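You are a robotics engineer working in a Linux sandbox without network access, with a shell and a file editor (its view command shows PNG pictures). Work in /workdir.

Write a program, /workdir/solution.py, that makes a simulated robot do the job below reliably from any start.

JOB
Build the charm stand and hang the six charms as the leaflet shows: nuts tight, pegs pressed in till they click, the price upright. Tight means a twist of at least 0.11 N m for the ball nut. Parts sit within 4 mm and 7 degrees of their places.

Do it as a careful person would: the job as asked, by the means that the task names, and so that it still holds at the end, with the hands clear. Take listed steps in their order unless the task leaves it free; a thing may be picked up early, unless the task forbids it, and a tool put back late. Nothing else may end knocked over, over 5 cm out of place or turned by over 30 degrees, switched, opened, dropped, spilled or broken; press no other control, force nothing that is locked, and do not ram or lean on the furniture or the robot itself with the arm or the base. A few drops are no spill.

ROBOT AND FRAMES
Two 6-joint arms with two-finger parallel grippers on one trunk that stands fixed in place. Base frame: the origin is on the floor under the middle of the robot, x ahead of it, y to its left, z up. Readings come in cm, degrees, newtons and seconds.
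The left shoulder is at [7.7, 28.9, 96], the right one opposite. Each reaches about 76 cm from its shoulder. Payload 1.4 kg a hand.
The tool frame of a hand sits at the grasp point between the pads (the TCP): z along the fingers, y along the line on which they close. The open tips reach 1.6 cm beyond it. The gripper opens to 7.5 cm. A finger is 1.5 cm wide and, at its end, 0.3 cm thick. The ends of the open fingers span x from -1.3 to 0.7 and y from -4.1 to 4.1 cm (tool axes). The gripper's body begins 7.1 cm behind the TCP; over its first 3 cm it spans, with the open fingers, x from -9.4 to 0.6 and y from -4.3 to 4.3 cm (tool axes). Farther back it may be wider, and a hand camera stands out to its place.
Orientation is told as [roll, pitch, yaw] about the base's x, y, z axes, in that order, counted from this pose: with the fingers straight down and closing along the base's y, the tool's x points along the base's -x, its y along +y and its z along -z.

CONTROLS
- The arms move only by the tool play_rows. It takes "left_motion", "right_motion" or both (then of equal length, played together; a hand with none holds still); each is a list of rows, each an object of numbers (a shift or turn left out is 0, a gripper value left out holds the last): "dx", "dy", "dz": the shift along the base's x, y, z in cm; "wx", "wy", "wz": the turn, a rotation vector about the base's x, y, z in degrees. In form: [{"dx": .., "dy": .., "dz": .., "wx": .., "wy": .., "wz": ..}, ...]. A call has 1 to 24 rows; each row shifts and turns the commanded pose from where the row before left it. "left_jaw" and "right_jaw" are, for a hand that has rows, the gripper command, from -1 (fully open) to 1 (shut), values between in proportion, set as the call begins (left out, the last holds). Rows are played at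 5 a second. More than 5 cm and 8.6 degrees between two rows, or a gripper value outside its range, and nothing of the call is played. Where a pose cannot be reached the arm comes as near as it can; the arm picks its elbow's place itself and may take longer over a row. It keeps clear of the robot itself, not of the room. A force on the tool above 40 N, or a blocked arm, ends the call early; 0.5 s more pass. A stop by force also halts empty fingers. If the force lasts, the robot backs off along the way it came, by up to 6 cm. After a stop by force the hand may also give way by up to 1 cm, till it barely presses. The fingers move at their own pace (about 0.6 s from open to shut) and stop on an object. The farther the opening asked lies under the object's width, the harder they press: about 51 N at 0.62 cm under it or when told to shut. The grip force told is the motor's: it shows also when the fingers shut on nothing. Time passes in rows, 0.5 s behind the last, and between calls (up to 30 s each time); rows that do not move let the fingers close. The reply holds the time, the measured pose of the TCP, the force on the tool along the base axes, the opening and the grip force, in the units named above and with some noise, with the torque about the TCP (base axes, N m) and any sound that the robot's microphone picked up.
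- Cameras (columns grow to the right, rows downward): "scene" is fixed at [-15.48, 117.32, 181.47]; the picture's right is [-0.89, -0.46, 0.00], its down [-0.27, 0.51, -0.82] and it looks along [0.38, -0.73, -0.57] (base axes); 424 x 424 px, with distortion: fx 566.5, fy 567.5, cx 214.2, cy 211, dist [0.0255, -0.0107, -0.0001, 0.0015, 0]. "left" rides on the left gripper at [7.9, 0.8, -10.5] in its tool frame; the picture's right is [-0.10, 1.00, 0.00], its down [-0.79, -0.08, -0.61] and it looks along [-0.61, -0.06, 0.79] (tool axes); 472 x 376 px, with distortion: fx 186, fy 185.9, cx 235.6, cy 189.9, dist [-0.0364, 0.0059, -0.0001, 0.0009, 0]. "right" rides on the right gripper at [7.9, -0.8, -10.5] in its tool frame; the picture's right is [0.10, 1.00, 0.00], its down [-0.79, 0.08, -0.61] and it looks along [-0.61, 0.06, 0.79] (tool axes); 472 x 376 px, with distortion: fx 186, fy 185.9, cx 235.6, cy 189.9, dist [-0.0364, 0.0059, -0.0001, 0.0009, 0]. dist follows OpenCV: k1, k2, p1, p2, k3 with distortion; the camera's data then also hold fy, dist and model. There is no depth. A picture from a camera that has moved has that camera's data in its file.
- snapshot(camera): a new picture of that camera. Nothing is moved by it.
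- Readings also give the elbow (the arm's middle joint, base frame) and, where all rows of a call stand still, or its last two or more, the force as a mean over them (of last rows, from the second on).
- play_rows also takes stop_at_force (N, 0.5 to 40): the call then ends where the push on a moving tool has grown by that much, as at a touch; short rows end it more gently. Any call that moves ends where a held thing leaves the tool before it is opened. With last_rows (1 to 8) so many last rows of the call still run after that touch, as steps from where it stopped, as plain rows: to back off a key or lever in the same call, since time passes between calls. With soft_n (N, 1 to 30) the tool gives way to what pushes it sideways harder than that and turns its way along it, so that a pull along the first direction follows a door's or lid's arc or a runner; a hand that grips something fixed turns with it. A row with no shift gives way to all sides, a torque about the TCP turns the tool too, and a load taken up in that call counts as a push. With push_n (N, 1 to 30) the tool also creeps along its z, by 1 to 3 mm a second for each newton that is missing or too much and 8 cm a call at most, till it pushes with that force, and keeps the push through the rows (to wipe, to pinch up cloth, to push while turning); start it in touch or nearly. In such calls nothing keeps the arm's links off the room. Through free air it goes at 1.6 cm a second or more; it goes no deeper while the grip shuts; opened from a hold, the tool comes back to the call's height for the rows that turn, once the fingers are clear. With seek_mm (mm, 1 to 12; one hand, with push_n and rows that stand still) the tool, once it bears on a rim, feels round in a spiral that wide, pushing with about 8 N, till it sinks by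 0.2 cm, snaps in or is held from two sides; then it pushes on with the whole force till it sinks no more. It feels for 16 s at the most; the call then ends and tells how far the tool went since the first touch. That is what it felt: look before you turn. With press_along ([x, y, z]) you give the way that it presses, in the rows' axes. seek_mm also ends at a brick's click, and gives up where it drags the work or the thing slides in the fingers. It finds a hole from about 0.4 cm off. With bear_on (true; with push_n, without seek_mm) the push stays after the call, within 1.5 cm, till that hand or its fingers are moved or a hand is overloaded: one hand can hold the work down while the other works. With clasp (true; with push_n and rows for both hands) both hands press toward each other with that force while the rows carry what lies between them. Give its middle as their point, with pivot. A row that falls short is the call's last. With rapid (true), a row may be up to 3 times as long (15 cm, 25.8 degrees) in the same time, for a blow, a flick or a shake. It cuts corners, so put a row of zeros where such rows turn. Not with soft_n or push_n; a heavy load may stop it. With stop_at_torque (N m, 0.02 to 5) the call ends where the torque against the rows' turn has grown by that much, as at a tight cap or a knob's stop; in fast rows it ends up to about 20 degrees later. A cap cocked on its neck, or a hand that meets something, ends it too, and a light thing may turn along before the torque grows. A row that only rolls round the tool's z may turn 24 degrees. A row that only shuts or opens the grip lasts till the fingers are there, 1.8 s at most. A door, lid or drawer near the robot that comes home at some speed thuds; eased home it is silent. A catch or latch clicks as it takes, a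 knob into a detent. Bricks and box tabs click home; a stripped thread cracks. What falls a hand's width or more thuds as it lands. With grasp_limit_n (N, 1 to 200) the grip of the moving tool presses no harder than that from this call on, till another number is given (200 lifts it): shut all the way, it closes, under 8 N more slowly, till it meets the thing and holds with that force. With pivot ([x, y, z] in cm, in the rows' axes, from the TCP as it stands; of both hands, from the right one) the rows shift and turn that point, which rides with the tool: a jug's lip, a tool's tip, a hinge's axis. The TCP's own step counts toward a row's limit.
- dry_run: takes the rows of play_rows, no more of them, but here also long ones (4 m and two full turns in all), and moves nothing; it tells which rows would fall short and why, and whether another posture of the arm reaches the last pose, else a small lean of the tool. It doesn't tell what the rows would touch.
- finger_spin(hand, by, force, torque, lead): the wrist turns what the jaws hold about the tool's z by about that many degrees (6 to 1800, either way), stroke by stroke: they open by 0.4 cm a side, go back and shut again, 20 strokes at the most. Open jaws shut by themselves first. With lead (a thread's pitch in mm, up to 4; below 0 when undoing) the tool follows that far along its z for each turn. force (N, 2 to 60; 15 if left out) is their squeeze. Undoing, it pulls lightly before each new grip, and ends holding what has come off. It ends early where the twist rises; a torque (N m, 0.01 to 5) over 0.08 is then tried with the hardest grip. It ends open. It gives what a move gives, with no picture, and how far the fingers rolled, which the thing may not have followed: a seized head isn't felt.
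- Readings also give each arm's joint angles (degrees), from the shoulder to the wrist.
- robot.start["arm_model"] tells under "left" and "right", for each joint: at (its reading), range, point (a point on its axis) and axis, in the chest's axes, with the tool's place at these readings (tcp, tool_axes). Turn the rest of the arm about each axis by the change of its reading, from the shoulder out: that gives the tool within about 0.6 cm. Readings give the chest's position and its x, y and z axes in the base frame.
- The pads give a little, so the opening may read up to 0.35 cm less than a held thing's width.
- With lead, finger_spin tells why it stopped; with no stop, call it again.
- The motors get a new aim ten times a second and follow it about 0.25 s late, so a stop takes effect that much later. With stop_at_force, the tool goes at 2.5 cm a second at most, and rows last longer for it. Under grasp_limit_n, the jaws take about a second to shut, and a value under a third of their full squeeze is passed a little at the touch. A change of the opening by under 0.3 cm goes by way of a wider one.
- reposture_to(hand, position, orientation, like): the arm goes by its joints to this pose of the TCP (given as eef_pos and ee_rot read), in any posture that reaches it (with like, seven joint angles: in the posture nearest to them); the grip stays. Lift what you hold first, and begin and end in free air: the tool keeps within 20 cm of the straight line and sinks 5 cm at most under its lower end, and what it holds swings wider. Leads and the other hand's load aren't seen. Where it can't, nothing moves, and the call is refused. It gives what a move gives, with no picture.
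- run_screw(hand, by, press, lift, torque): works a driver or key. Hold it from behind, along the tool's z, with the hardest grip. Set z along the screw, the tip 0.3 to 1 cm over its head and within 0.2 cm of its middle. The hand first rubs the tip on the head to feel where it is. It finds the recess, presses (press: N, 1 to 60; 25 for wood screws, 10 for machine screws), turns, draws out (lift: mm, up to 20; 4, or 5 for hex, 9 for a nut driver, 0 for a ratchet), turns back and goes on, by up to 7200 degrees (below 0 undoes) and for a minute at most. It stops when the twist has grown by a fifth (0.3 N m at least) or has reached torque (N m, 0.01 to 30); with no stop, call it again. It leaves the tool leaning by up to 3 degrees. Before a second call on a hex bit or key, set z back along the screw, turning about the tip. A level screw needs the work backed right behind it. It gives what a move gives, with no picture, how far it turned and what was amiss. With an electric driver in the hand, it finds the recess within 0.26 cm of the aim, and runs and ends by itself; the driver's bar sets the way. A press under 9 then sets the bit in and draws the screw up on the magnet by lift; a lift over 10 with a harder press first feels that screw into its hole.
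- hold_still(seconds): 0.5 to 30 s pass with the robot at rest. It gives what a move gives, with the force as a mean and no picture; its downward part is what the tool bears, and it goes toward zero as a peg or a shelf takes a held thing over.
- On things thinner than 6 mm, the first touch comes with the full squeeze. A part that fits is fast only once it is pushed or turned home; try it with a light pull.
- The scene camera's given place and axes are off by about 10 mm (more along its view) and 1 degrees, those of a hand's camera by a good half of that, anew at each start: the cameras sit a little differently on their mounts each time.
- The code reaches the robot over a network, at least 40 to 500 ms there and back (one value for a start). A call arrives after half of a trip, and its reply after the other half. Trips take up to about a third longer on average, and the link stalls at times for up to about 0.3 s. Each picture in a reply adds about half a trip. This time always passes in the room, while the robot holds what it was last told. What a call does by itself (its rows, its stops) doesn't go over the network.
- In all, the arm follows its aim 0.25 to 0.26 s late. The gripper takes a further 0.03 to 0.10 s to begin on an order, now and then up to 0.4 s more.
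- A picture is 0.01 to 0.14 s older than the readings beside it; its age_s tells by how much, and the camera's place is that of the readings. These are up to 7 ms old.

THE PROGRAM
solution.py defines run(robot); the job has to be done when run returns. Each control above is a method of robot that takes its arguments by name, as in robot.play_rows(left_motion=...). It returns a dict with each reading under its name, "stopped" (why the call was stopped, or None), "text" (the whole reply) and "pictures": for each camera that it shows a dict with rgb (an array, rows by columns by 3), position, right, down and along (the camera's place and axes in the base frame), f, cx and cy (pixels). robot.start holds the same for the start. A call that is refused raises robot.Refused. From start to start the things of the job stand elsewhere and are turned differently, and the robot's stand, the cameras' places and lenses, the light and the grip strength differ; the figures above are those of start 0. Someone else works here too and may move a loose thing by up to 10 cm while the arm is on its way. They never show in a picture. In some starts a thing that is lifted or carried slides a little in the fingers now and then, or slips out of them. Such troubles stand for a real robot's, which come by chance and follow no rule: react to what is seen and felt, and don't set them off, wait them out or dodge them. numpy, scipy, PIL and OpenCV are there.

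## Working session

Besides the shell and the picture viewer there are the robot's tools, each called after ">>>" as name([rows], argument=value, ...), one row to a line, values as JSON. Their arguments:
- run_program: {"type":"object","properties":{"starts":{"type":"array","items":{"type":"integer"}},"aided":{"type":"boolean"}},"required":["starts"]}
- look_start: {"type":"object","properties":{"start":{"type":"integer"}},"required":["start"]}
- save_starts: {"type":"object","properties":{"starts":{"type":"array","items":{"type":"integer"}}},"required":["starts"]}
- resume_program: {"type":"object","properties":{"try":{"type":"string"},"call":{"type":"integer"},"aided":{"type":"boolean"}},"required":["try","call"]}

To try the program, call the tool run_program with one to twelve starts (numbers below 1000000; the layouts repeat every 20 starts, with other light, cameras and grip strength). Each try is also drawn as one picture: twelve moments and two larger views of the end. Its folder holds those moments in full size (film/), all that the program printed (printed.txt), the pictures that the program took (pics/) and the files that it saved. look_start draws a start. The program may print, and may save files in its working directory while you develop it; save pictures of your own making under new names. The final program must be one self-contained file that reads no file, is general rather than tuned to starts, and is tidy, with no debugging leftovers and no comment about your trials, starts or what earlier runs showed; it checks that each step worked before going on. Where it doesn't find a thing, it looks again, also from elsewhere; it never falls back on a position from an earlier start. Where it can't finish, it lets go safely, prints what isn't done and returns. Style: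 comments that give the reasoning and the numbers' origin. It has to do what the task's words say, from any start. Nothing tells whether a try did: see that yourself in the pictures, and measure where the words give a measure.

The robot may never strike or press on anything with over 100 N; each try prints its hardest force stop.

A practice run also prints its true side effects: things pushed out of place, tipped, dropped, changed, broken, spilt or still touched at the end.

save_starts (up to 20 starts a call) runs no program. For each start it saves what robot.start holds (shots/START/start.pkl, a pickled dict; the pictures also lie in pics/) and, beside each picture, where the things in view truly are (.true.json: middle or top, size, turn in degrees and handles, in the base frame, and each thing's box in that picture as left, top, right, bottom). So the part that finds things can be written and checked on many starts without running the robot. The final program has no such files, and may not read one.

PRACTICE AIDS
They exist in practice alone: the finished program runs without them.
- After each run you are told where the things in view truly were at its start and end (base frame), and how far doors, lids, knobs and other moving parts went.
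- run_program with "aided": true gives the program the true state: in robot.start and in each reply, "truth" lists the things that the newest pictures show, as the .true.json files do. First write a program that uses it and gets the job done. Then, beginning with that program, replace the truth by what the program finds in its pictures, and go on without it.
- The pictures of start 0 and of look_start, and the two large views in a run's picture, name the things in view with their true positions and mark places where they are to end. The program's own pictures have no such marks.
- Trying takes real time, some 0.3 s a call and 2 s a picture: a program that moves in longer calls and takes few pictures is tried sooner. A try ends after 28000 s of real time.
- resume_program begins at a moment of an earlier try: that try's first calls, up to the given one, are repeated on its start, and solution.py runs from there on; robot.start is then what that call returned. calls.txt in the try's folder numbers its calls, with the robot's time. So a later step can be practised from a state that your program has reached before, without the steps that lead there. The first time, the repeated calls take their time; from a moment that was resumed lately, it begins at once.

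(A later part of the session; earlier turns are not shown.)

```bash
cd /workdir; cat src/10_geometry.py src/20_shapes.py src/30_parts.py
```

```text
import itertools
import math
from collections import namedtuple

import cv2
import numpy as np
from scipy.optimize import linear_sum_assignment
from scipy.sparse.csgraph import dijkstra
from scipy.spatial import ConvexHull
from scipy.spatial.transform import Rotation

cv2.setNumThreads(1)

# ---------------------------------------------------------------- geometry
# Lengths are cm and angles degrees. A pose is a 4 x 4 matrix.

X, Y, Z = np.eye(3)
DOWN = np.diag([-1.0, 1.0, -1.0])  # the tool's axes at roll = pitch = yaw = 0
HANDS = ("left", "right")
SIDE = {"left": 1, "right": -1}
OTHER = {"left": "right", "right": "left"}
TABLE = 74.0  # height of the table top, triangulated with the hand cameras


def norm(v):
    return float(np.linalg.norm(v))


def unit(v):
    v = np.asarray(v, float)
    return v / np.maximum(np.linalg.norm(v, axis=-1, keepdims=True), 1e-12)


def rot(v):
    """The turn that a rotation vector stands for."""
    return cv2.Rodrigues(np.radians(np.asarray(v, float)))[0]


def rotvec(R):
    return Rotation.from_matrix(R[:3, :3]).as_rotvec(degrees=True)


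def pose(p=(0, 0, 0), R=None):
    T = np.eye(4)
    T[:3, 3] = p
    if R is not None:
        T[:3, :3] = R
    return T


def inv(T):
    return pose(-T[:3, :3].T @ T[:3, 3], T[:3, :3].T)


def apply(T, P):
    return np.asarray(P, float) @ T[:3, :3].T + T[:3, 3]


def shifted(T, d):
    return pose(T[:3, 3] + d, T[:3, :3])


def turned(T, w, about):
    """T turned by the rotation vector w round a point."""
    R = rot(w)
    return pose(R @ (T[:3, 3] - about) + about, R @ T[:3, :3])


def between(A, B, s):
    """The pose at the share s of the straight way from A to B."""
    w = rotvec(B[:3, :3] @ A[:3, :3].T)
    return pose(A[:3, 3] + s * (B[:3, 3] - A[:3, 3]), rot(s * w) @ A[:3, :3])


def gap(A, B):
    """Distance and angle between two poses."""
    return norm(A[:3, 3] - B[:3, 3]), norm(rotvec(A[:3, :3] @ B[:3, :3].T))


def heading(T):
    return math.degrees(math.atan2(T[1, 0] - T[0, 1], T[0, 0] + T[1, 1]))


def wrap(angle, period=360.0):
    return (angle + period / 2) % period - period / 2


def flat(x, y, yaw, z=TABLE):
    return pose([x, y, z], rot([0, 0, yaw]))


def tool(p, yaw=0.0, lean=0.0, roll=0.0):
    """A tool pose whose fingers lean from straight down towards the heading yaw."""
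    return pose(p, rot([0, 0, yaw]) @ rot([0, -lean, 0]) @ DOWN @ rot([0, 0, roll]))


# ---------------------------------------------------------------- kinematics
# Link lengths and ranges are those of robot.start["arm_model"]. Its third joint
# is a dummy and is left out, so a posture has six angles.

UPPER, FORE, BEND = 26.4, 25.224, 13.76  # the elbow is straight at a reading of BEND
WRIST, HAND, CRANK = 7.4, 16.63, 4.4     # the TCP lies CRANK beside the roll axis
# The ranges that are used: the shoulder leans back only so far that the elbow stays over
# the robot's own stand, and the elbow stays short of straight.
JOINT_MIN = np.array([-85.0, -35, BEND + 8, -86, 6, -116])
JOINT_MAX = np.array([100.0, 116, 165, 86, 174, 116])


def arm_base(hand):
    return np.array([6.0, 30.0 * SIDE[hand], 96.0])


def posture(hand, T):
    """Joint angles for a tool pose, or for each of an array of them. Beyond reach the elbow is straight."""
    s = SIDE[hand]
    x, y, z, p = (np.moveaxis(T[..., :3, i], -1, 0) for i in range(4))
    w = ((p - HAND * z - CRANK * x).T - arm_base(hand)).T
    az = np.arctan2(w[1], w[0])
    ca, sa = np.cos(az), np.sin(az)
    lean = np.arctan2(z[0] * ca + z[1] * sa, -z[2])
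    side = np.arcsin(np.clip(z[1] * ca - z[0] * sa, -1, 1))
    r = np.hypot(w[0], w[1]) - 2.0 - WRIST * np.sin(lean)
    h = w[2] + WRIST * np.cos(lean)
    elbow = np.arccos(np.clip((r * r + h * h - UPPER ** 2 - FORE ** 2) / (2 * UPPER * FORE), -1, 1))
    shoulder = np.arctan2(r, h) - np.arctan2(FORE * np.sin(elbow), UPPER + FORE * np.cos(elbow))
    axis5 = np.array([np.cos(lean) * ca, np.cos(lean) * sa, np.sin(lean)])
    roll = np.arctan2((y * axis5).sum(0), -(x * axis5).sum(0))
    q = np.degrees(np.stack([-s * az, shoulder, elbow, -lean - shoulder - elbow, s * side, -s * roll], -1))
    return q + [0, 0, BEND, 180 - BEND, 90, 0]


def leeway(q):
    """How far a posture, or each of many, is from the nearest end of a joint's range."""
    return np.minimum(q - JOINT_MIN, JOINT_MAX - q).min(-1)


def chain(hand, q):
    """The tool's pose at a posture, and a point and the direction of each joint's axis."""
    s = SIDE[hand]
    lean = 180 - q[1] - q[2] - q[3]
    a, b = math.radians(q[1]), math.radians(q[1] + q[2] - BEND)
    swing = rot([0, 0, -s * q[0]])
    out, across = swing[:, 0], swing[:, 1]
    leaned = swing @ rot([0, -lean, 0])
    R = leaned @ rot([s * (q[4] - 90), 0, 0]) @ DOWN @ rot([0, 0, -s * q[5]])
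    shoulder = arm_base(hand) + 2.0 * out
    elbow = shoulder + UPPER * (math.sin(a) * out + math.cos(a) * Z)
    wrist = elbow + FORE * (math.sin(b) * out + math.cos(b) * Z)
    cross = wrist - WRIST * leaned[:, 2]
    T = pose(cross + HAND * R[:, 2] + CRANK * R[:, 0], R)
    points = np.array([arm_base(hand), shoulder, elbow, wrist, cross, cross])
    return T, points, np.array([-s * Z, across, across, across, s * leaned[:, 0], -s * R[:, 2]])


def jacobian(hand, q):
    """Shift (cm) and turn (degrees) of the tool, in base axes, per degree of each joint."""
    T, points, axes = chain(hand, q)
    return np.vstack([np.radians(np.cross(axes, T[:3, 3] - points)).T, axes.T])
# ---------------------------------------------------------------- shapes

OUTLINE, CREASE, HOLE = 0, 1, 2  # kinds of edge


class Shape:
    """A part as its edges, for the pictures, and as convex solids, for hiding and collisions."""

    def __init__(self):
        self.sharp = np.zeros((0, 16))  # point, tangent, two face normals, length, material, hole?, crease?
        self.lathes = []
        self.solids = []
        self.skin = np.zeros((0, 3))    # points all over the surface
        self.corners = np.zeros((0, 3))

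    def line(self, P, D, n1, n2, length, material, hole=False, crease=True):
        columns = [np.broadcast_to(v, P.shape) for v in (P, D, n1, n2)]
        extra = np.broadcast_to([length, material, hole, crease], (len(P), 4))
        self.sharp = np.vstack([self.sharp, np.hstack(columns + [extra])])

    def straight(self, a, b, n1, n2, material, hole=False, crease=True):
        n = int(np.clip(norm(b - a) / 0.12, 2, 70))
        s = (np.arange(n)[:, None] + 1.0) / (n + 1)
        self.line(a + s * (b - a), unit(b - a), n1, n2, norm(b - a) / n, material, hole, crease)

    def solid(self, corners, opaque=True, spacing=0.7):
        corners = np.asarray(corners, float)
        hull = ConvexHull(corners)
        middle = (corners.min(0) + corners.max(0)) / 2
        radius = np.linalg.norm(corners - middle, axis=1).max()
        self.solids.append((np.unique(hull.equations.round(4), axis=0), middle, radius, opaque))
        self.corners = np.vstack([self.corners, corners[hull.vertices]])
        points = [corners]
        for a, b, c in corners[hull.simplices]:
            n = math.ceil(max(norm(a - b), norm(b - c), norm(c - a)) / spacing)
            i, j = np.nonzero(np.add.outer(np.arange(n + 1), np.arange(n + 1)) <= n)
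            points.append(a + np.outer(i / n, b - a) + np.outer(j / n, c - a))
        points = np.vstack(points)
        first = np.unique(np.round(points / spacing), axis=0, return_index=True)[1]
        self.skin = np.vstack([self.skin, points[np.union1d(first, hull.vertices)]])
        return self

    def prism(self, outline, x0, x1, material, opaque=True):
        """An outline of (y, z) points, anticlockwise, drawn out along x."""
        pts = np.array([[0.0, y, z] for y, z in outline])
        normals = unit(np.cross(np.roll(pts, -1, 0) - pts, X))
        for a, b, n, before in zip(pts, np.roll(pts, -1, 0), normals, np.roll(normals, 1, 0)):
            self.straight(a + x0 * X, b + x0 * X, n, -X, material)
            self.straight(a + x1 * X, b + x1 * X, n, X, material)
            if np.cross(before, n)[0] > 0:
                self.straight(a + x0 * X, a + x1 * X, before, n, material, crease=before @ n < 0.5)
        return self.solid(np.vstack([pts + x0 * X, pts + x1 * X]), opaque)

    def box(self, lo, hi, material):
        corners = [(lo[1], lo[2]), (hi[1], lo[2]), (hi[1], hi[2]), (lo[1], hi[2])]
        return self.prism(corners, lo[0], hi[0], material)

    def slot(self, middle, dx, dy, material):
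        """A rectangular opening in a top face."""
        m, a, b = np.asarray(middle, float), X * dx / 2, Y * dy / 2
        for out, along in ((a, b), (-a, b), (b, a), (-b, a)):
            self.straight(m + out - along, m + out + along, Z, unit(out), material, hole=True)
        return self

    def bore(self, middle, normal, radius, material):
        """A round opening in a face."""
        out, along = circle(normal, 20)
        self.line(np.asarray(middle) + radius * out, along, normal, out, math.pi * radius / 10, material, hole=True)
        return self

    def lathe(self, origin, axis, profile, material, ends=(True, True)):
        """A convex turned piece; the profile is (height, radius) points along the axis.

        An end that is False joins another piece and has no rim of its own."""
        origin, profile = np.asarray(origin, float), np.asarray(profile, float)
        out, along = circle(axis, 28)
        steps = np.diff(profile, axis=0)
        slopes = np.vstack([[-1, 0], unit(steps[:, ::-1] * [-1, 1]), [1, 0]])
        rims = [ends[0]] + [True] * (len(profile) - 2) + [ends[1]]
        for (h, r), a, b, rim in zip(profile, slopes, slopes[1:], rims):
            if rim:
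                self.line(origin + h * axis + r * out, along, a[0] * axis + a[1] * out, b[0] * axis + b[1] * out,
                          math.pi * r / 14, material, crease=False)
        rows = []
        for start, step, slope in zip(profile, steps, slopes[1:]):
            n = max(1, round(norm(step) / 0.12))
            rows += [[*(start + step * (i + 0.5) / n), *slope, norm(step) / n] for i in range(n)]
        self.lathes.append((origin, axis, np.array(rows), material))
        return self.solid(np.vstack([origin + h * axis + r * circle(axis, 8)[0] for h, r in profile]))

    def edges(self, eye):
        """Rows of point, tangent, outward direction, length, material and kind, as seen from eye."""
        S = self.sharp
        view = unit(eye - S[:, :3])
        a, b = (S[:, 6:9] * view).sum(1), (S[:, 9:12] * view).sum(1)
        hole = S[:, 14] > 0
        outline = ~hole & (a * b < 0)
        crease = ~hole & (np.minimum(a, b) > 0.15) & (S[:, 15] > 0)
        keep = outline | crease | (hole & (a > 0.15))
        out = np.where(outline[:, None], S[:, 6:9] * np.abs(b)[:, None] + S[:, 9:12] * np.abs(a)[:, None],
                       S[:, 9:12] - S[:, 6:9] * crease[:, None])
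        kind = np.where(hole, HOLE, np.where(outline, OUTLINE, CREASE))
        found = [np.column_stack([S[:, :6], unit(out), S[:, 12:14], kind])[keep]]
        for origin, axis, rows, material in self.lathes:
            height = (eye - origin) @ axis
            u = eye - origin - height * axis
            h, r, nh, nr, length = rows.T
            cos = (nr * r - nh * (height - h)) / np.maximum(nr * norm(u), 1e-9)
            seen = np.abs(cos) < 0.98
            u = unit(u)
            v = np.cross(axis, u)
            h, r, nh, nr, length, cos = (c[seen, None] for c in (h, r, nh, nr, length, cos))
            for sign in (1, -1):
                radial = cos * u + sign * np.sqrt(1 - cos ** 2) * v
                found.append(np.hstack([origin + h * axis + r * radial, nr * axis - nh * radial,
                                        nh * axis + nr * radial, length, 0 * h + material, 0 * h + OUTLINE]))
        return np.vstack(found)


def circle(axis, n):
    """n directions round an axis, and the tangents there."""
    u = unit(np.cross(axis, Y if abs(axis[1]) < 0.9 else X))
    v = np.cross(axis, u)
    t = np.arange(n)[:, None] * 2 * math.pi / n
    return np.cos(t) * u + np.sin(t) * v, np.cos(t) * v - np.sin(t) * u


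def cuboid(lo, hi):
    return np.array(list(itertools.product(*zip(lo, hi))), float)


def blocked(eye, P, planes, grow):
    """Which of the sight lines from eye to the points P pass through a convex solid."""
    way = P - eye
    slope = way @ planes[:, :3].T
    depth = planes[:, :3] @ eye + planes[:, 3] - grow
    t = -depth / np.where(np.abs(slope) < 1e-9, 1e-9, slope)
    enter = np.where(slope <= -1e-9, t, 0.0).max(1)
    leave = np.where(slope > -1e-9, t, np.inf).min(1)
    return np.maximum(enter, 0) < np.minimum(leave, 1 - 0.1 / np.linalg.norm(way, axis=1))


# ---------------------------------------------------------------- the kit
# The sizes come from fitting these shapes to close pictures of the parts. A part's x
# points to the back of the stand, its y to the left as seen from the front, its z up.

# A material's colour is (log R/G, log G/B) relative to the table's, how far that may stray
# along and across its hue, and the range of its lightness (log G) relative to the table's.
COLOURS = {
    "walnut": (0.26, 0.20, 0.13, 0.055, -1.9, -0.40),
    "oak": (0.18, 0.27, 0.11, 0.040, -1.6, 0.25),
    "birch": (0.125, 0.225, 0.10, 0.040, -1.3, 0.25),
    "teal": (-0.52, 0.07, 0.25, 0.090, -1.2, 0.30),
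    "star": (0.21, 0.95, 0.48, 0.110, -1.3, 0.30),
    "flower": (0.44, -0.08, 0.20, 0.085, -1.5, 0.10),
    "cloud": (-0.28, -0.35, 0.27, 0.110, -1.7, 0.10),
    "butterfly": (0.31, -0.36, 0.24, 0.110, -2.0, -0.20),
    "tree": (-0.28, 0.56, 0.30, 0.120, -1.5, 0.10),
    "house": (0.78, 0.21, 0.32, 0.090, -2.0, -0.30),
    "black": (0.03, 0.04, 0.20, 0.130, -4.0, -0.90),
    "white": (0.03, 0.05, 0.14, 0.070, -3.0, 0.60),
    "steel": (0.01, 0.01, 0.16, 0.090, -3.0, 0.60),
}
M = {name: i for i, name in enumerate(COLOURS)}
PALETTE = np.array(list(COLOURS.values()), np.float32)
CHARMS = ("star", "flower", "cloud", "butterfly", "tree", "house")  # the leaflet's order, from the left

PLINTH_TOP, POST_X, POST_Y, SLOT_X, SLOT_DEPTH = 1.8, 2.2, 14.2, -3.43, 1.1
TENON, POST, STUD = 1.6, 12.5, 3.3            # lengths of a post's three pieces
RAIL_HEIGHT, PEG_PITCH, PEG_Z, DOWEL_Y = 2.4, 4.6, 1.3, 4.6
PIN, PEG_END = 1.15, -4.85                    # a peg's ends, from its shoulder
DOWEL, HEADER_HEIGHT, RING = 1.5, 4.5, 1.4    # RING is the outer radius of a charm's ring
RING_HEIGHT = {"star": 5.6, "flower": 5.6, "cloud": 4.8, "butterfly": 5.5, "tree": 5.5, "house": 5.5}
CHARM_SLOTS = [(x, y) for x in (-9.0, 0.0, 9.0) for y in (2.8, -2.8)]
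WEIGHT = {"post": 0.45, "rail": 0.9, "header": 0.35, "price": 0.1}  # newtons, from the arm's sag


def kind_of(name):
    return "charm" if name in CHARMS else name.split()[0]


def peg_y(i):
    return (2.5 - i) * PEG_PITCH


def lobes(circles, middle):
    """The outline of overlapping (y, z, radius) circles, all round a point within them."""
    t = np.radians(np.arange(0, 360, 10))
    rays = np.column_stack([np.cos(t), np.sin(t)])
    c = np.array(circles)
    along = rays @ (c[:, :2] - middle).T
    square = along ** 2 - ((c[:, :2] - middle) ** 2).sum(1) + c[:, 2] ** 2
    return middle + rays * np.where(square > 0, along + np.sqrt(np.abs(square)), 0).max(1)[:, None]


def mirrored(half):
    """A whole outline from its side with y > 0, given from the bottom to the apex."""
    return half + [(-y, z) for y, z in half[-2::-1]]


def charm_outlines():
    fifths = np.radians(np.arange(90, 450, 36))
    star = [(r * math.cos(t), -3.48 + r * math.sin(t)) for t, r in zip(fifths, itertools.cycle((1.68, 0.75)))]
    petals = [(1.05 * math.cos(t), -3.45 + 1.05 * math.sin(t), 0.6) for t in fifths[::2]]
    wings = [(s * y, z, r) for s in (1, -1) for y, z, r in ((0.78, -2.7, 0.82), (0.65, -4.15, 0.65))]
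    puffs = [(0.9, -3.4, 0.7), (-0.9, -3.4, 0.7), (0, -2.7, 0.9), (0, -3.4, 0.7)]
    return {"star": star,
            "flower": lobes(petals + [(0, -3.45, 0.9)], np.array([0, -3.45])),
            "cloud": lobes(puffs, np.array([0, -3.2])),
            "butterfly": lobes(wings + [(0, -3.3, 0.8)], np.array([0, -3.3])),
            "tree": mirrored([(1.6, -4.8), (0.75, -3.6), (1.2, -3.6), (0, -1.8)]),
            "house": mirrored([(1.25, -4.8), (1.25, -3.4), (1.6, -3.4), (0, -1.8)])}


def kit_shapes():
    walnut, oak, birch = M["walnut"], M["oak"], M["birch"]
    origin = np.zeros(3)
    plinth = Shape().box((-5, -16.2, 0), (5, 16.2, PLINTH_TOP), walnut).slot((SLOT_X, 0, PLINTH_TOP), 0.6, 6.13, walnut)
    rail = Shape().box((-0.9, -16, 0), (0.9, 16, RAIL_HEIGHT), oak)
    header = Shape().box((-0.5, -6.2, 0), (0.5, 6.2, HEADER_HEIGHT), M["teal"])
    for s in (1, -1):
        plinth.slot((POST_X, s * POST_Y, PLINTH_TOP), 1.23, 1.23, walnut)
        rail.bore((0, s * POST_Y, RAIL_HEIGHT), Z, 0.32, oak).bore((0, s * DOWEL_Y, RAIL_HEIGHT), Z, 0.31, oak)
        header.lathe((0, s * DOWEL_Y, 0), Z, [(-DOWEL, 0.28), (0, 0.28)], walnut, (True, False))
    for i in range(6):
        rail.bore((-0.9, peg_y(i), PEG_Z), -X, 0.3, oak)
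    post = Shape().box((-0.9, -0.9, 0), (0.9, 0.9, POST), M["white"]).box((-0.57, -0.57, -TENON), (0.57, 0.57, 0), oak)
    post.lathe(origin, Z, [(POST, 0.28), (POST + STUD, 0.28)], M["steel"], (False, True))
    peg = Shape().lathe(origin, X, [(0, 0.26), (PIN - 0.1, 0.26), (PIN, 0.2)], walnut, (False, True))
    peg.lathe(origin, X, [(-3.0, 0.4), (0, 0.4)], walnut, (False, True))
    peg.lathe(origin, X, [(PEG_END, 0.47), (-4.5, 0.7), (-4.1, 0.7), (-3.0, 0.4)], walnut, (True, False))
    ball = [(1.1 + 1.3 * math.sin(a), 1.3 * math.cos(a)) for a in np.radians(np.linspace(-57.8, 67.4, 8))]
    charm_rack = Shape().box((-11, -5.5, 0), (11, 5.5, 2.0), birch)
    for x, y in CHARM_SLOTS:
        charm_rack.slot((x, y, 2.0), 1.0, 3.5, birch)
    shapes = {"plinth": plinth, "rail": rail, "header": header, "post": post, "peg": peg, "charm rack": charm_rack,
              "nut": Shape().lathe(origin, Z, ball, walnut),
              "price": Shape().box((-0.25, -3, 0), (0.25, 3, 4.8), M["black"]),
              "kit rack": Shape().box((-2, -6.4, 0), (18.5, 6.4, 2.4), birch),
              "peg rack": Shape().box((-1.23, -12.5, 0), (1.23, 12.5, 1.35), birch)}
    hoop = circle(X, 10)[0] * RING
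    for name, outline in charm_outlines().items():
        shapes[name] = Shape().prism(outline, -0.4, 0.4, M[name], opaque=False)
        shapes[name].solid(cuboid((-0.4, -0.6, -4.0), (0.4, 0.6, -2.9)))
        shapes[name].solid(np.vstack([hoop - 0.12 * X, hoop + 0.12 * X]), opaque=False)
    return shapes


# What each rack holds, and where. The charms' slots are told apart by colour.
RACKS = {"kit rack": {"price": (0, 0, 1.3), "header": (8, 0, 2.4), "post 0": (16.5, 3.5, 2.4), "post 1": (16.5, -3.5, 2.4)},
         "peg rack": {f"peg {i}": (2.19, (2.5 - i) * 4.2, 1.86) for i in range(6)}}

# A finger's two edges that stand out against the room in its own camera's picture, from
# the tip back, with y counted outward from the pad.
FINGER_OUTER = [(0.67, 0.12, 1.67), (0.67, 0.43, 0.01), (0.73, 0.67, -1.49), (0.74, 1.63, -3.79)]
FINGER_INNER = [(-0.33, 0.02, 1.78), (-1.79, 0.0, 0.13), (-4.1, 0.16, -2.49)]


def finger_shape(s):
    """The finger on the side s of the tool's y: a triangular plate that thins towards its tip."""
    def layers(*rows):
        return [(x, s * y, z) for z, back, inner, outer in rows for x in (back, 0.7) for y in (inner, outer)]

    shape = Shape().solid(layers((1.7, -0.4, 0, 0.2), (-1.5, -3.25, 0.05, 0.75)), spacing=0.45)
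    shape.solid(layers((-1.5, -3.25, 0.05, 0.75), (-3, -4.9, 0.15, 1.4)))
    shape.solid(layers((-3, -4.9, 0.15, 1.4), (-4.5, -9.4, 0.2, 2.3), (-6, -9.4, 0.2, 2.6)), spacing=1.0)
    for edge, out in ((FINGER_OUTER, s * Y), (FINGER_INNER, -s * Y)):
        points = np.array(edge) * [1, s, 1]
            shape.straight(a, b, out + 3 * X - 3 * Z, out - 3 * X + 3 * Z, M["black"])
    return shape


def palm_shape():
    """The gripper's slides and motor, and the hand camera on its stalk."""
    ring = circle(Z, 10)[0] * 3.0 - CRANK * X
    shape = Shape().solid(cuboid((-9.4, -4.6, -8.3), (0.6, 4.6, -5.8)), spacing=1.1)
    shape.solid(np.vstack([ring - 8.3 * Z, ring - 20 * Z]), spacing=1.4)
    shape.solid(cuboid((6.8, -2.0, -12.6), (9.6, 2.0, -9.7)), opaque=False, spacing=1.1)
    return shape.solid(cuboid((-1.5, -1, -11.6), (6.8, 1, -10.6)), opaque=False, spacing=1.1)
```

```bash
cd /workdir; cat src/50_arms.py src/55_routes.py
```

```text
# ---------------------------------------------------------------- moving the arms
# The joints are springs with friction. So all rows are worked out as joint angles: each
# joint is told to go past its aim by as much as it will trail, and a force is asked for by
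# winding up each joint by its share.

STIFFNESS = np.array([80.0, 80, 80, 10, 10, 10])  # N m per radian, from the sag under known loads
JERK = np.array([0.07, 0.15, 0.22, 0.3, 0.25, 0.18])  # the scatter of where they stop, as they stick and slip
# A motor runs ahead of its joint by a share of its windup. The first joint, which carries no
# weight, also stays behind within its gears' play. (Measured against the hand cameras' pictures.)
FLEX = np.array([0.03, 0.085, 0.03, 0.035, 0.14, 0.07])
PLAY = np.array([0.18, 0, 0, 0, 0, 0])
OPEN = 7.5


class Failed(Exception):
    """A step can't go on as it was planned."""


class NoWay(Failed):
    """A move wasn't begun."""


def trailing(hand, q):
    """How far the joints stay behind their command; friction grows with the weight that they carry."""
    elbow, wrist, cross = np.linalg.norm((chain(hand, q)[1][2:5] - arm_base(hand))[:, :2], axis=1) - 2
    return np.array([0.5, 0.38 + 0.012 * elbow + 0.021 * wrist, 1.0, 0.65 + 0.054 * abs(cross - wrist), 0.7, 0.65])


def windup(hand, q, force, at, torque=(0, 0, 0)):
    """The joint angles that make the tool press with a force (N) at a point, and twist (N m)."""
    _, points, axes = chain(hand, q)
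    return np.degrees((np.cross(axes, at - points) @ force / 100 + axes @ torque) / STIFFNESS)


def surest_step(J, error):
    """The joints' step that undoes the error best, given that each joint that moves at all adds its scatter."""
    best = np.inf, None
    for moving in itertools.product((0, 1), repeat=6):
        A = J * moving
        step = np.linalg.solve(A.T @ A + 1e-3 * np.eye(6), -A.T @ error)
        best = min(best, (norm(error + A @ step) ** 2 + norm(A * JERK) ** 2, step), key=lambda pair: pair[0])
    return best[1]


def tool_reading(reply, hand):
    R = Rotation.from_euler("xyz", reply[hand + "_ee_rot"], degrees=True).as_matrix()
    return pose(reply[hand + "_eef_pos"], R @ DOWN)


def camera_reading(picture):
    axes = np.column_stack([picture["right"], picture["down"], picture["along"]])
    return pose(picture["position"], Rotation.from_matrix(axes).as_matrix())


class Arms(Kit):
    """The robot, with the estimate kept up to date by every reply."""

    def __init__(self, robot):
        start = robot.start
        self.mounts = {hand: inv(tool_reading(start, hand)) @ camera_reading(start["pictures"][hand]) for hand in HANDS}
        super().__init__(self.mounts)
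        self.robot = robot
        self.motors, self.q, self.width, self.command = {}, {}, {}, {}
        self.opening = dict.fromkeys(HANDS, OPEN)
        self.lag = {hand: np.zeros((2, 6)) for hand in HANDS}  # what trailing() misses, going down and going up
        self.sounds = ""
        self.pictures = {}
        self.take(start)
        for hand in HANDS:
            self.resync(hand)

    def note(self, hand, T):
        self.motors[hand] = posture(hand, T)
        wound = self.command.setdefault(hand, self.motors[hand]) - self.motors[hand]
        gears = self.motors[hand] - FLEX * np.clip(wound, -2.5, 2.5)
        self.q[hand] = np.clip(self.q.get(hand, gears), gears - PLAY, gears + PLAY)
        self.read(hand, self.q[hand], self.width[hand])

    def take(self, reply):
        for hand in HANDS:
            self.width[hand] = reply[hand + "_gripper_width"]
            self.note(hand, tool_reading(reply, hand))
        self.sounds += "".join(line for line in reply["text"].splitlines() if line.startswith("heard"))

    def resync(self, hand):
        """Rows are steps from a command that isn't told, so this sets it to where the arm is."""
        self.command[hand] = self.motors[hand]
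        T = chain(hand, self.motors[hand])[0]
        angles = Rotation.from_matrix(T[:3, :3] @ DOWN).as_euler("xyz", degrees=True)
        try:
            self.take(self.robot.reposture_to(hand=hand, position=T[:3, 3].tolist(), orientation=angles.tolist()))
        except self.robot.Refused:
            pass

    def play(self, commands, still=2, openings=None, insist=False, **options):
        """Plays a list of commanded postures for each hand, one to a row, and then rows that stand still.

        Returns whether stop_at_torque ended it."""
        rows = {hand: [] for hand in commands}
        for hand, path in commands.items():
            for q in path:
                A, B = chain(hand, self.command[hand])[0], chain(hand, q)[0]
                step = np.concatenate([B[:3, 3] - A[:3, 3], rotvec(B[:3, :3] @ A[:3, :3].T)])
                parts = int(max(norm(step[:3]) / 4.9, norm(step[3:]) / 8.5)) + 1  # the most that a row may take
                rows[hand] += [dict(zip(("dx", "dy", "dz", "wx", "wy", "wz"), (step / parts).tolist()))] * parts
                self.command[hand] = q
        count = max(map(len, rows.values())) + still
        for hand in rows:
            rows[hand] += [{"dx": 0.0}] * (count - len(rows[hand]))
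        for hand, opening in (openings or {}).items():
            self.opening[hand] = opening
            options[hand + "_jaw"] = float(np.clip(1 - 2 * opening / OPEN, -1, 1))
        for first in range(0, count, 24):
            reply = self.robot.play_rows(**{hand + "_motion": rows[hand][first:first + 24] for hand in rows}, **options)
            self.take(reply)
            if reply["stopped"]:
                for hand in rows:
                    self.resync(hand)
                if "torque grew" in reply["stopped"]:
                    return True
                # Friction at full stretch, or a push that was asked for, also counts as a block.
                if "blocked" not in reply["stopped"] or not (insist or count < 5):
                    raise Failed(reply["stopped"])
        return False

    def jaws(self, hand, opening, **options):
        self.play({hand: []}, 2, {hand: min(opening, OPEN)}, **options)

    def ease(self, *hands):
        """Takes the windup out of the joints, so that nothing jumps when the fingers let go."""
        self.play({hand: [self.q[hand] + self.lag[hand].mean(0)] for hand in hands}, 0)

    def push(self, forces, postures=None, rows=4, still=2):
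        """Presses with each hand's (force, point), from the postures or else from where the arms stand."""
        commands = {}
        for hand, (force, at) in forces.items():
            q = (postures or self.q)[hand]
            extra = windup(hand, q + self.joints[hand].offset, force, at)
            extra += np.clip(extra, -1, 1) * trailing(hand, q) + self.lag[hand].mean(0)
            commands[hand] = [self.command[hand] + (q + extra - self.command[hand]) * (i + 1) / rows for i in range(rows)]
        self.play(commands, still, insist=True)

    def aim_at(self, hand, T):
        """The readings at which the tool is truly at T, or at each of many poses."""
        return posture(hand, T @ inv(self.tools[hand].local)) - self.joints[hand].offset

    def bearing(self, hand, q):
        """The windup that carries the hand's load."""
        total = np.zeros(6)
        for thing in self.things.values():
            if thing.under(self.tools[hand]):
                middle = apply(chain(hand, q)[0] @ inv(self.tools[hand].pose) @ thing.pose, thing.shape.solids[0][1])
                total += windup(hand, q, WEIGHT.get(kind_of(thing.name), 0) * Z, middle)
        return total

    def lead(self, hand, way, pace):
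        """Commands that take the arm through the postures of way, at up to pace cm a row."""
        way = np.array([self.q[hand], *way])
        lengths = []
        for a, b in zip(way, way[1:]):
            moves = np.array([jacobian(hand, q) @ (b - a) for q in (a, (a + b) / 2, b)])
            lengths.append(max(np.linalg.norm(moves[:, :3], axis=1).max(), np.linalg.norm(moves[:, 3:], axis=1).max() / 1.6))
        along = np.concatenate([[0], np.cumsum(lengths)])
        # The first and the last row are half as long, or the wrist would swing.
        n = math.ceil(along[-1] / pace) + 1
        stops = np.clip((np.arange(n) + 0.5) / (n - 1 or 0.5), 0, 1) * along[-1]
        path = np.column_stack([np.interp(stops, along, column) for column in way.T])
        commands, turn, side = [], way[0].copy(), np.zeros(6)
        for q in path:
            moving = np.abs(q - turn) > 0.12
            side[moving], turn[moving] = np.sign(q - turn)[moving], q[moving]
            lag = np.select([side < 0, side > 0], self.lag[hand], self.lag[hand].mean(0))
            commands.append(q + side * trailing(hand, q) + lag + self.bearing(hand, q))
        return commands, side

    def learn(self, hand, aim, side, rate):
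        """Takes note of what the joints missed their aim by. Near full stretch that says nothing."""
        if self.q[hand][2] > JOINT_MIN[2] + 15:
            miss = np.clip(aim - self.q[hand], -0.6, 0.6) * np.array([side < 0, side > 0])
            self.lag[hand] = np.clip(self.lag[hand] + rate * miss, -0.45, 0.45)

    def glide(self, ways, pace=3.2, free=True, still=2, **options):
        """Moves each hand along its list of postures. In free air, what it then misses by is learnt."""
        before = dict(self.q)
        leads = {hand: self.lead(hand, way, pace) for hand, way in ways.items()}
        self.play({hand: commands for hand, (commands, _) in leads.items()}, still, **options)
        for hand, (_, side) in leads.items():
            trace(self, hand, ways[hand][-1], len(leads[hand][0]))  #D
            if free and still:
                self.learn(hand, ways[hand][-1], side * (np.abs(self.q[hand] - before[hand]) > 1), 0.12)

    def inch(self, hand, step, brace=0.0):
        """Turns some joints by a little. The others rest midway in their friction, or that share of it to one side."""
        q, side = self.q[hand], np.sign(step)
        lag = np.select([side < 0, side > 0], self.lag[hand], self.lag[hand].mean(0))
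        edge = q + lag + self.bearing(hand, q) + np.where(side, side, brace) * trailing(hand, q)
        self.play({hand: [edge + side * np.maximum(side * (self.command[hand] - edge), 0) + step]}, 1)
        trace(self, hand, q + step, 0)  #D
        if not np.any(brace):
            self.learn(hand, q + step, side, 0.3)

    def straight(self, hand, poses):
        """Postures along the straight lines through the poses."""
        way, A = [], self.tools[hand].pose
        for B in poses:
            distance, angle = gap(A, B)
            n = max(1, math.ceil(distance / 2), math.ceil(angle / 6))
            way += [self.aim_at(hand, between(A, B, (i + 1) / n)) for i in range(n)]
            A = B
        if leeway(np.array(way)).min() < min(leeway(self.q[hand]), 0) - 1:
            raise NoWay("out of reach")
        return way

    def move(self, hand, *poses, pace=1.2, **options):
        self.glide({hand: self.straight(hand, poses)}, pace, **options)

    def picture(self, hand):
        data = self.robot.snapshot(camera=hand)["pictures"][hand]
        # The camera's place is a newer and finer reading than the last reply's.
        self.note(hand, camera_reading(data) @ inv(self.mounts[hand]))
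        pic = self.pictures[hand] = Picture(data, hand)
        self.balance(pic)
        return pic
# ---------------------------------------------------------------- keeping clear


PARKED = {"left": ((30, 22, 104), -10, 25), "right": ((30, -22, 104), 5, 25)}  # TCP, heading and lean


class Obstacles:
    """Bodies, as (shape, pose) pairs, that stand still while others move among them."""

    def __init__(self, bodies):
        self.points = np.vstack([apply(T, shape.skin) for shape, T in bodies])
        planes = [solid[0] @ inv(T) for shape, T in bodies for solid in shape.solids]
        self.firsts = np.cumsum([0] + [len(p) for p in planes[:-1]])
        self.planes = np.vstack(planes)

    def room(self, bodies, enough=1.0):
        """The least distance to other bodies, up to enough."""
        corners = np.vstack([apply(T, shape.corners) for shape, T in bodies])
        outside = self.planes[:, :3] @ corners.T + self.planes[:, 3:]
        least = min(enough, np.maximum.reduceat(outside, self.firsts).min())
        if least <= 0:
            return least
        points = self.points[((self.points > corners.min(0) - least) & (self.points < corners.max(0) + least)).all(1)]
        for shape, T in bodies if len(points) else ():
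            local = apply(inv(T), points)
            for planes, middle, radius, _ in shape.solids:
                near = local[np.einsum("ij,ij->i", local - middle, local - middle) < (radius + least) ** 2]
                if len(near):
                    least = min(least, (planes[:, :3] @ near.T + planes[:, 3:]).max(0).min())
        return least


def bare_box(lo, hi):
    """A solid so large that only its faces matter."""
    return Shape().solid(cuboid(lo, hi), spacing=500)


class Routes(Arms):
    """Moves that keep clear of the things, of the room and of the other arm."""

    def __init__(self, robot):
        super().__init__(robot)
        self.forearm = Shape().solid(cuboid((-3, -3.2, -3.5), (FORE, 3.2, 5)), spacing=2.5)
        self.wrist = Shape().solid(cuboid((-3.3, -3.3, -10), (9, 3.3, 3.3)), spacing=2.0)
        self.fixed = [(bare_box((20, -150, 0), (150, 150, TABLE)), np.eye(4)),
                      (bare_box((-50, -150, 0), (150, -51, 200)), np.eye(4))]

    def gripper(self, hand, T, width):
        fingers = [(finger.shape, T @ pose(s * width / 2 * Y)) for s, finger in zip((1, -1), self.fingers[hand])]
        return [(self.tools[hand].shape, T)] + fingers

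    def arm(self, hand, q, width):
        """The bodies from the forearm to the fingers at the readings q."""
        T, points, axes = chain(hand, q + self.joints[hand].offset)
        along, up = unit(points[3] - points[2]), unit(points[3] - points[4])
        return [(self.forearm, pose(points[2], np.column_stack([along, axes[2], np.cross(along, axes[2])]))),
                (self.wrist, pose(points[3], np.column_stack([np.cross(axes[2], up), axes[2], up]))),
                *self.gripper(hand, T @ self.tools[hand].local, width)]

    def load(self, hand):
        return [thing for thing in self.things.values() if thing.under(self.tools[hand])]

    def obstacles(self, hands, but=()):
        """Everything but these hands, what they carry and the things but."""
        moving = [self.tools[hand] for hand in hands] + list(but)
        bodies = [(thing.shape, thing.pose) for thing in self.things.values() if not any(map(thing.under, moving))]
        for hand in set(HANDS) - set(hands):
            bodies += self.arm(hand, self.q[hand], self.width[hand])
        return Obstacles(self.fixed + bodies)

    def route(self, hand, goal, width):
        """The shortest free way to a posture, over a few places above and behind its two ends."""
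        obstacles = self.obstacles([hand])
        load = [(thing.shape, inv(self.tools[hand].pose) @ thing.pose) for thing in self.load(hand)]

        def room(q, enough):
            bodies = self.arm(hand, q, width)
            return obstacles.room(bodies + [(shape, bodies[2][1] @ T) for shape, T in load], enough)

        def length(a, b):
            """About how far the fastest part of the hand goes."""
            move = jacobian(hand, (a + b) / 2) @ (b - a)
            return norm(move[:3]) + 0.25 * norm(move[3:]) + 0.1 * norm(b - a) + 1e-3

        def free(a, b):
            # The arm strays by up to a cm on the way. Next to the ends, less than that has to do.
            total, done = length(a, b), 0.0
            first, last = room(a, 2.0), room(b, 2.0)
            while done < total:
                spare = room(a + (b - a) * done / total, 6.0) - min(1.7, first - 0.25 + 0.1 * done, last - 0.25 + 0.1 * (total - done))
                if spare < 0:
                    return False
                done += max(spare, 1.0)
            return True

        nodes = [self.q[hand], goal]
        if free(*nodes):
            return [goal]
        for q in nodes[:2] + [(nodes[0] + goal) / 2]:
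            T = self.arm(hand, q, width)[2][1]
            home = unit((arm_base(hand) - T[:3, 3]) * [1, 1, 0])
            for shift in [back + up * Z for back in (0 * Z, -5 * T[:3, 2], 9 * home, 18 * home) for up in (0, 4, 9, 17)][1:]:
                nodes.append(self.aim_at(hand, shifted(T, shift)))
        nodes += list(self.random.uniform([-10, -20, 70, 0, 60, -90], [40, 30, 120, 70, 120, 90], (12, 6)))
        nodes = nodes[:2] + [q for q in nodes[2:] if leeway(q) > 0 and room(q, 2.0) > 0.5]
        costs = np.zeros((len(nodes), len(nodes)))
        for i, j in itertools.combinations(range(len(nodes)), 2):
            costs[i, j] = costs[j, i] = length(nodes[i], nodes[j]) + 3
        checked = set()
        for _ in range(400):
            towards = dijkstra(costs, indices=1, return_predecessors=True)[1]
            if towards[0] < 0:
                break
            way = [0]
            while way[-1] != 1:
                way.append(towards[way[-1]])
            for i, j in zip(way, way[1:]):
                if (i, j) not in checked and not free(nodes[i], nodes[j]):
                    costs[i, j] = costs[j, i] = 0
                    break
                checked.add((i, j))
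            else:
                return [nodes[i] for i in way[1:]]
        raise NoWay("no free way")

    def park(self, hand):
        self.travel(hand, tool(*PARKED[hand]))

    def travel(self, hand, T, opening=None):
        """Takes a hand to T through free air; an empty hand that is in the way there makes room."""
        goal, other = self.aim_at(hand, T), OTHER[hand]
        if leeway(goal) < 0:
            raise NoWay("out of reach")
        idle = not self.load(other) and gap(self.tools[other].pose, tool(*PARKED[other]))[0] > 5
        if idle and Obstacles(self.arm(other, self.q[other], OPEN)).room(self.arm(hand, goal, OPEN), 3) < 3:
            self.park(other)
        way = self.route(hand, goal, max(self.width[hand], opening or 0))
        self.glide({hand: way}, openings={hand: opening} if opening else None)
```

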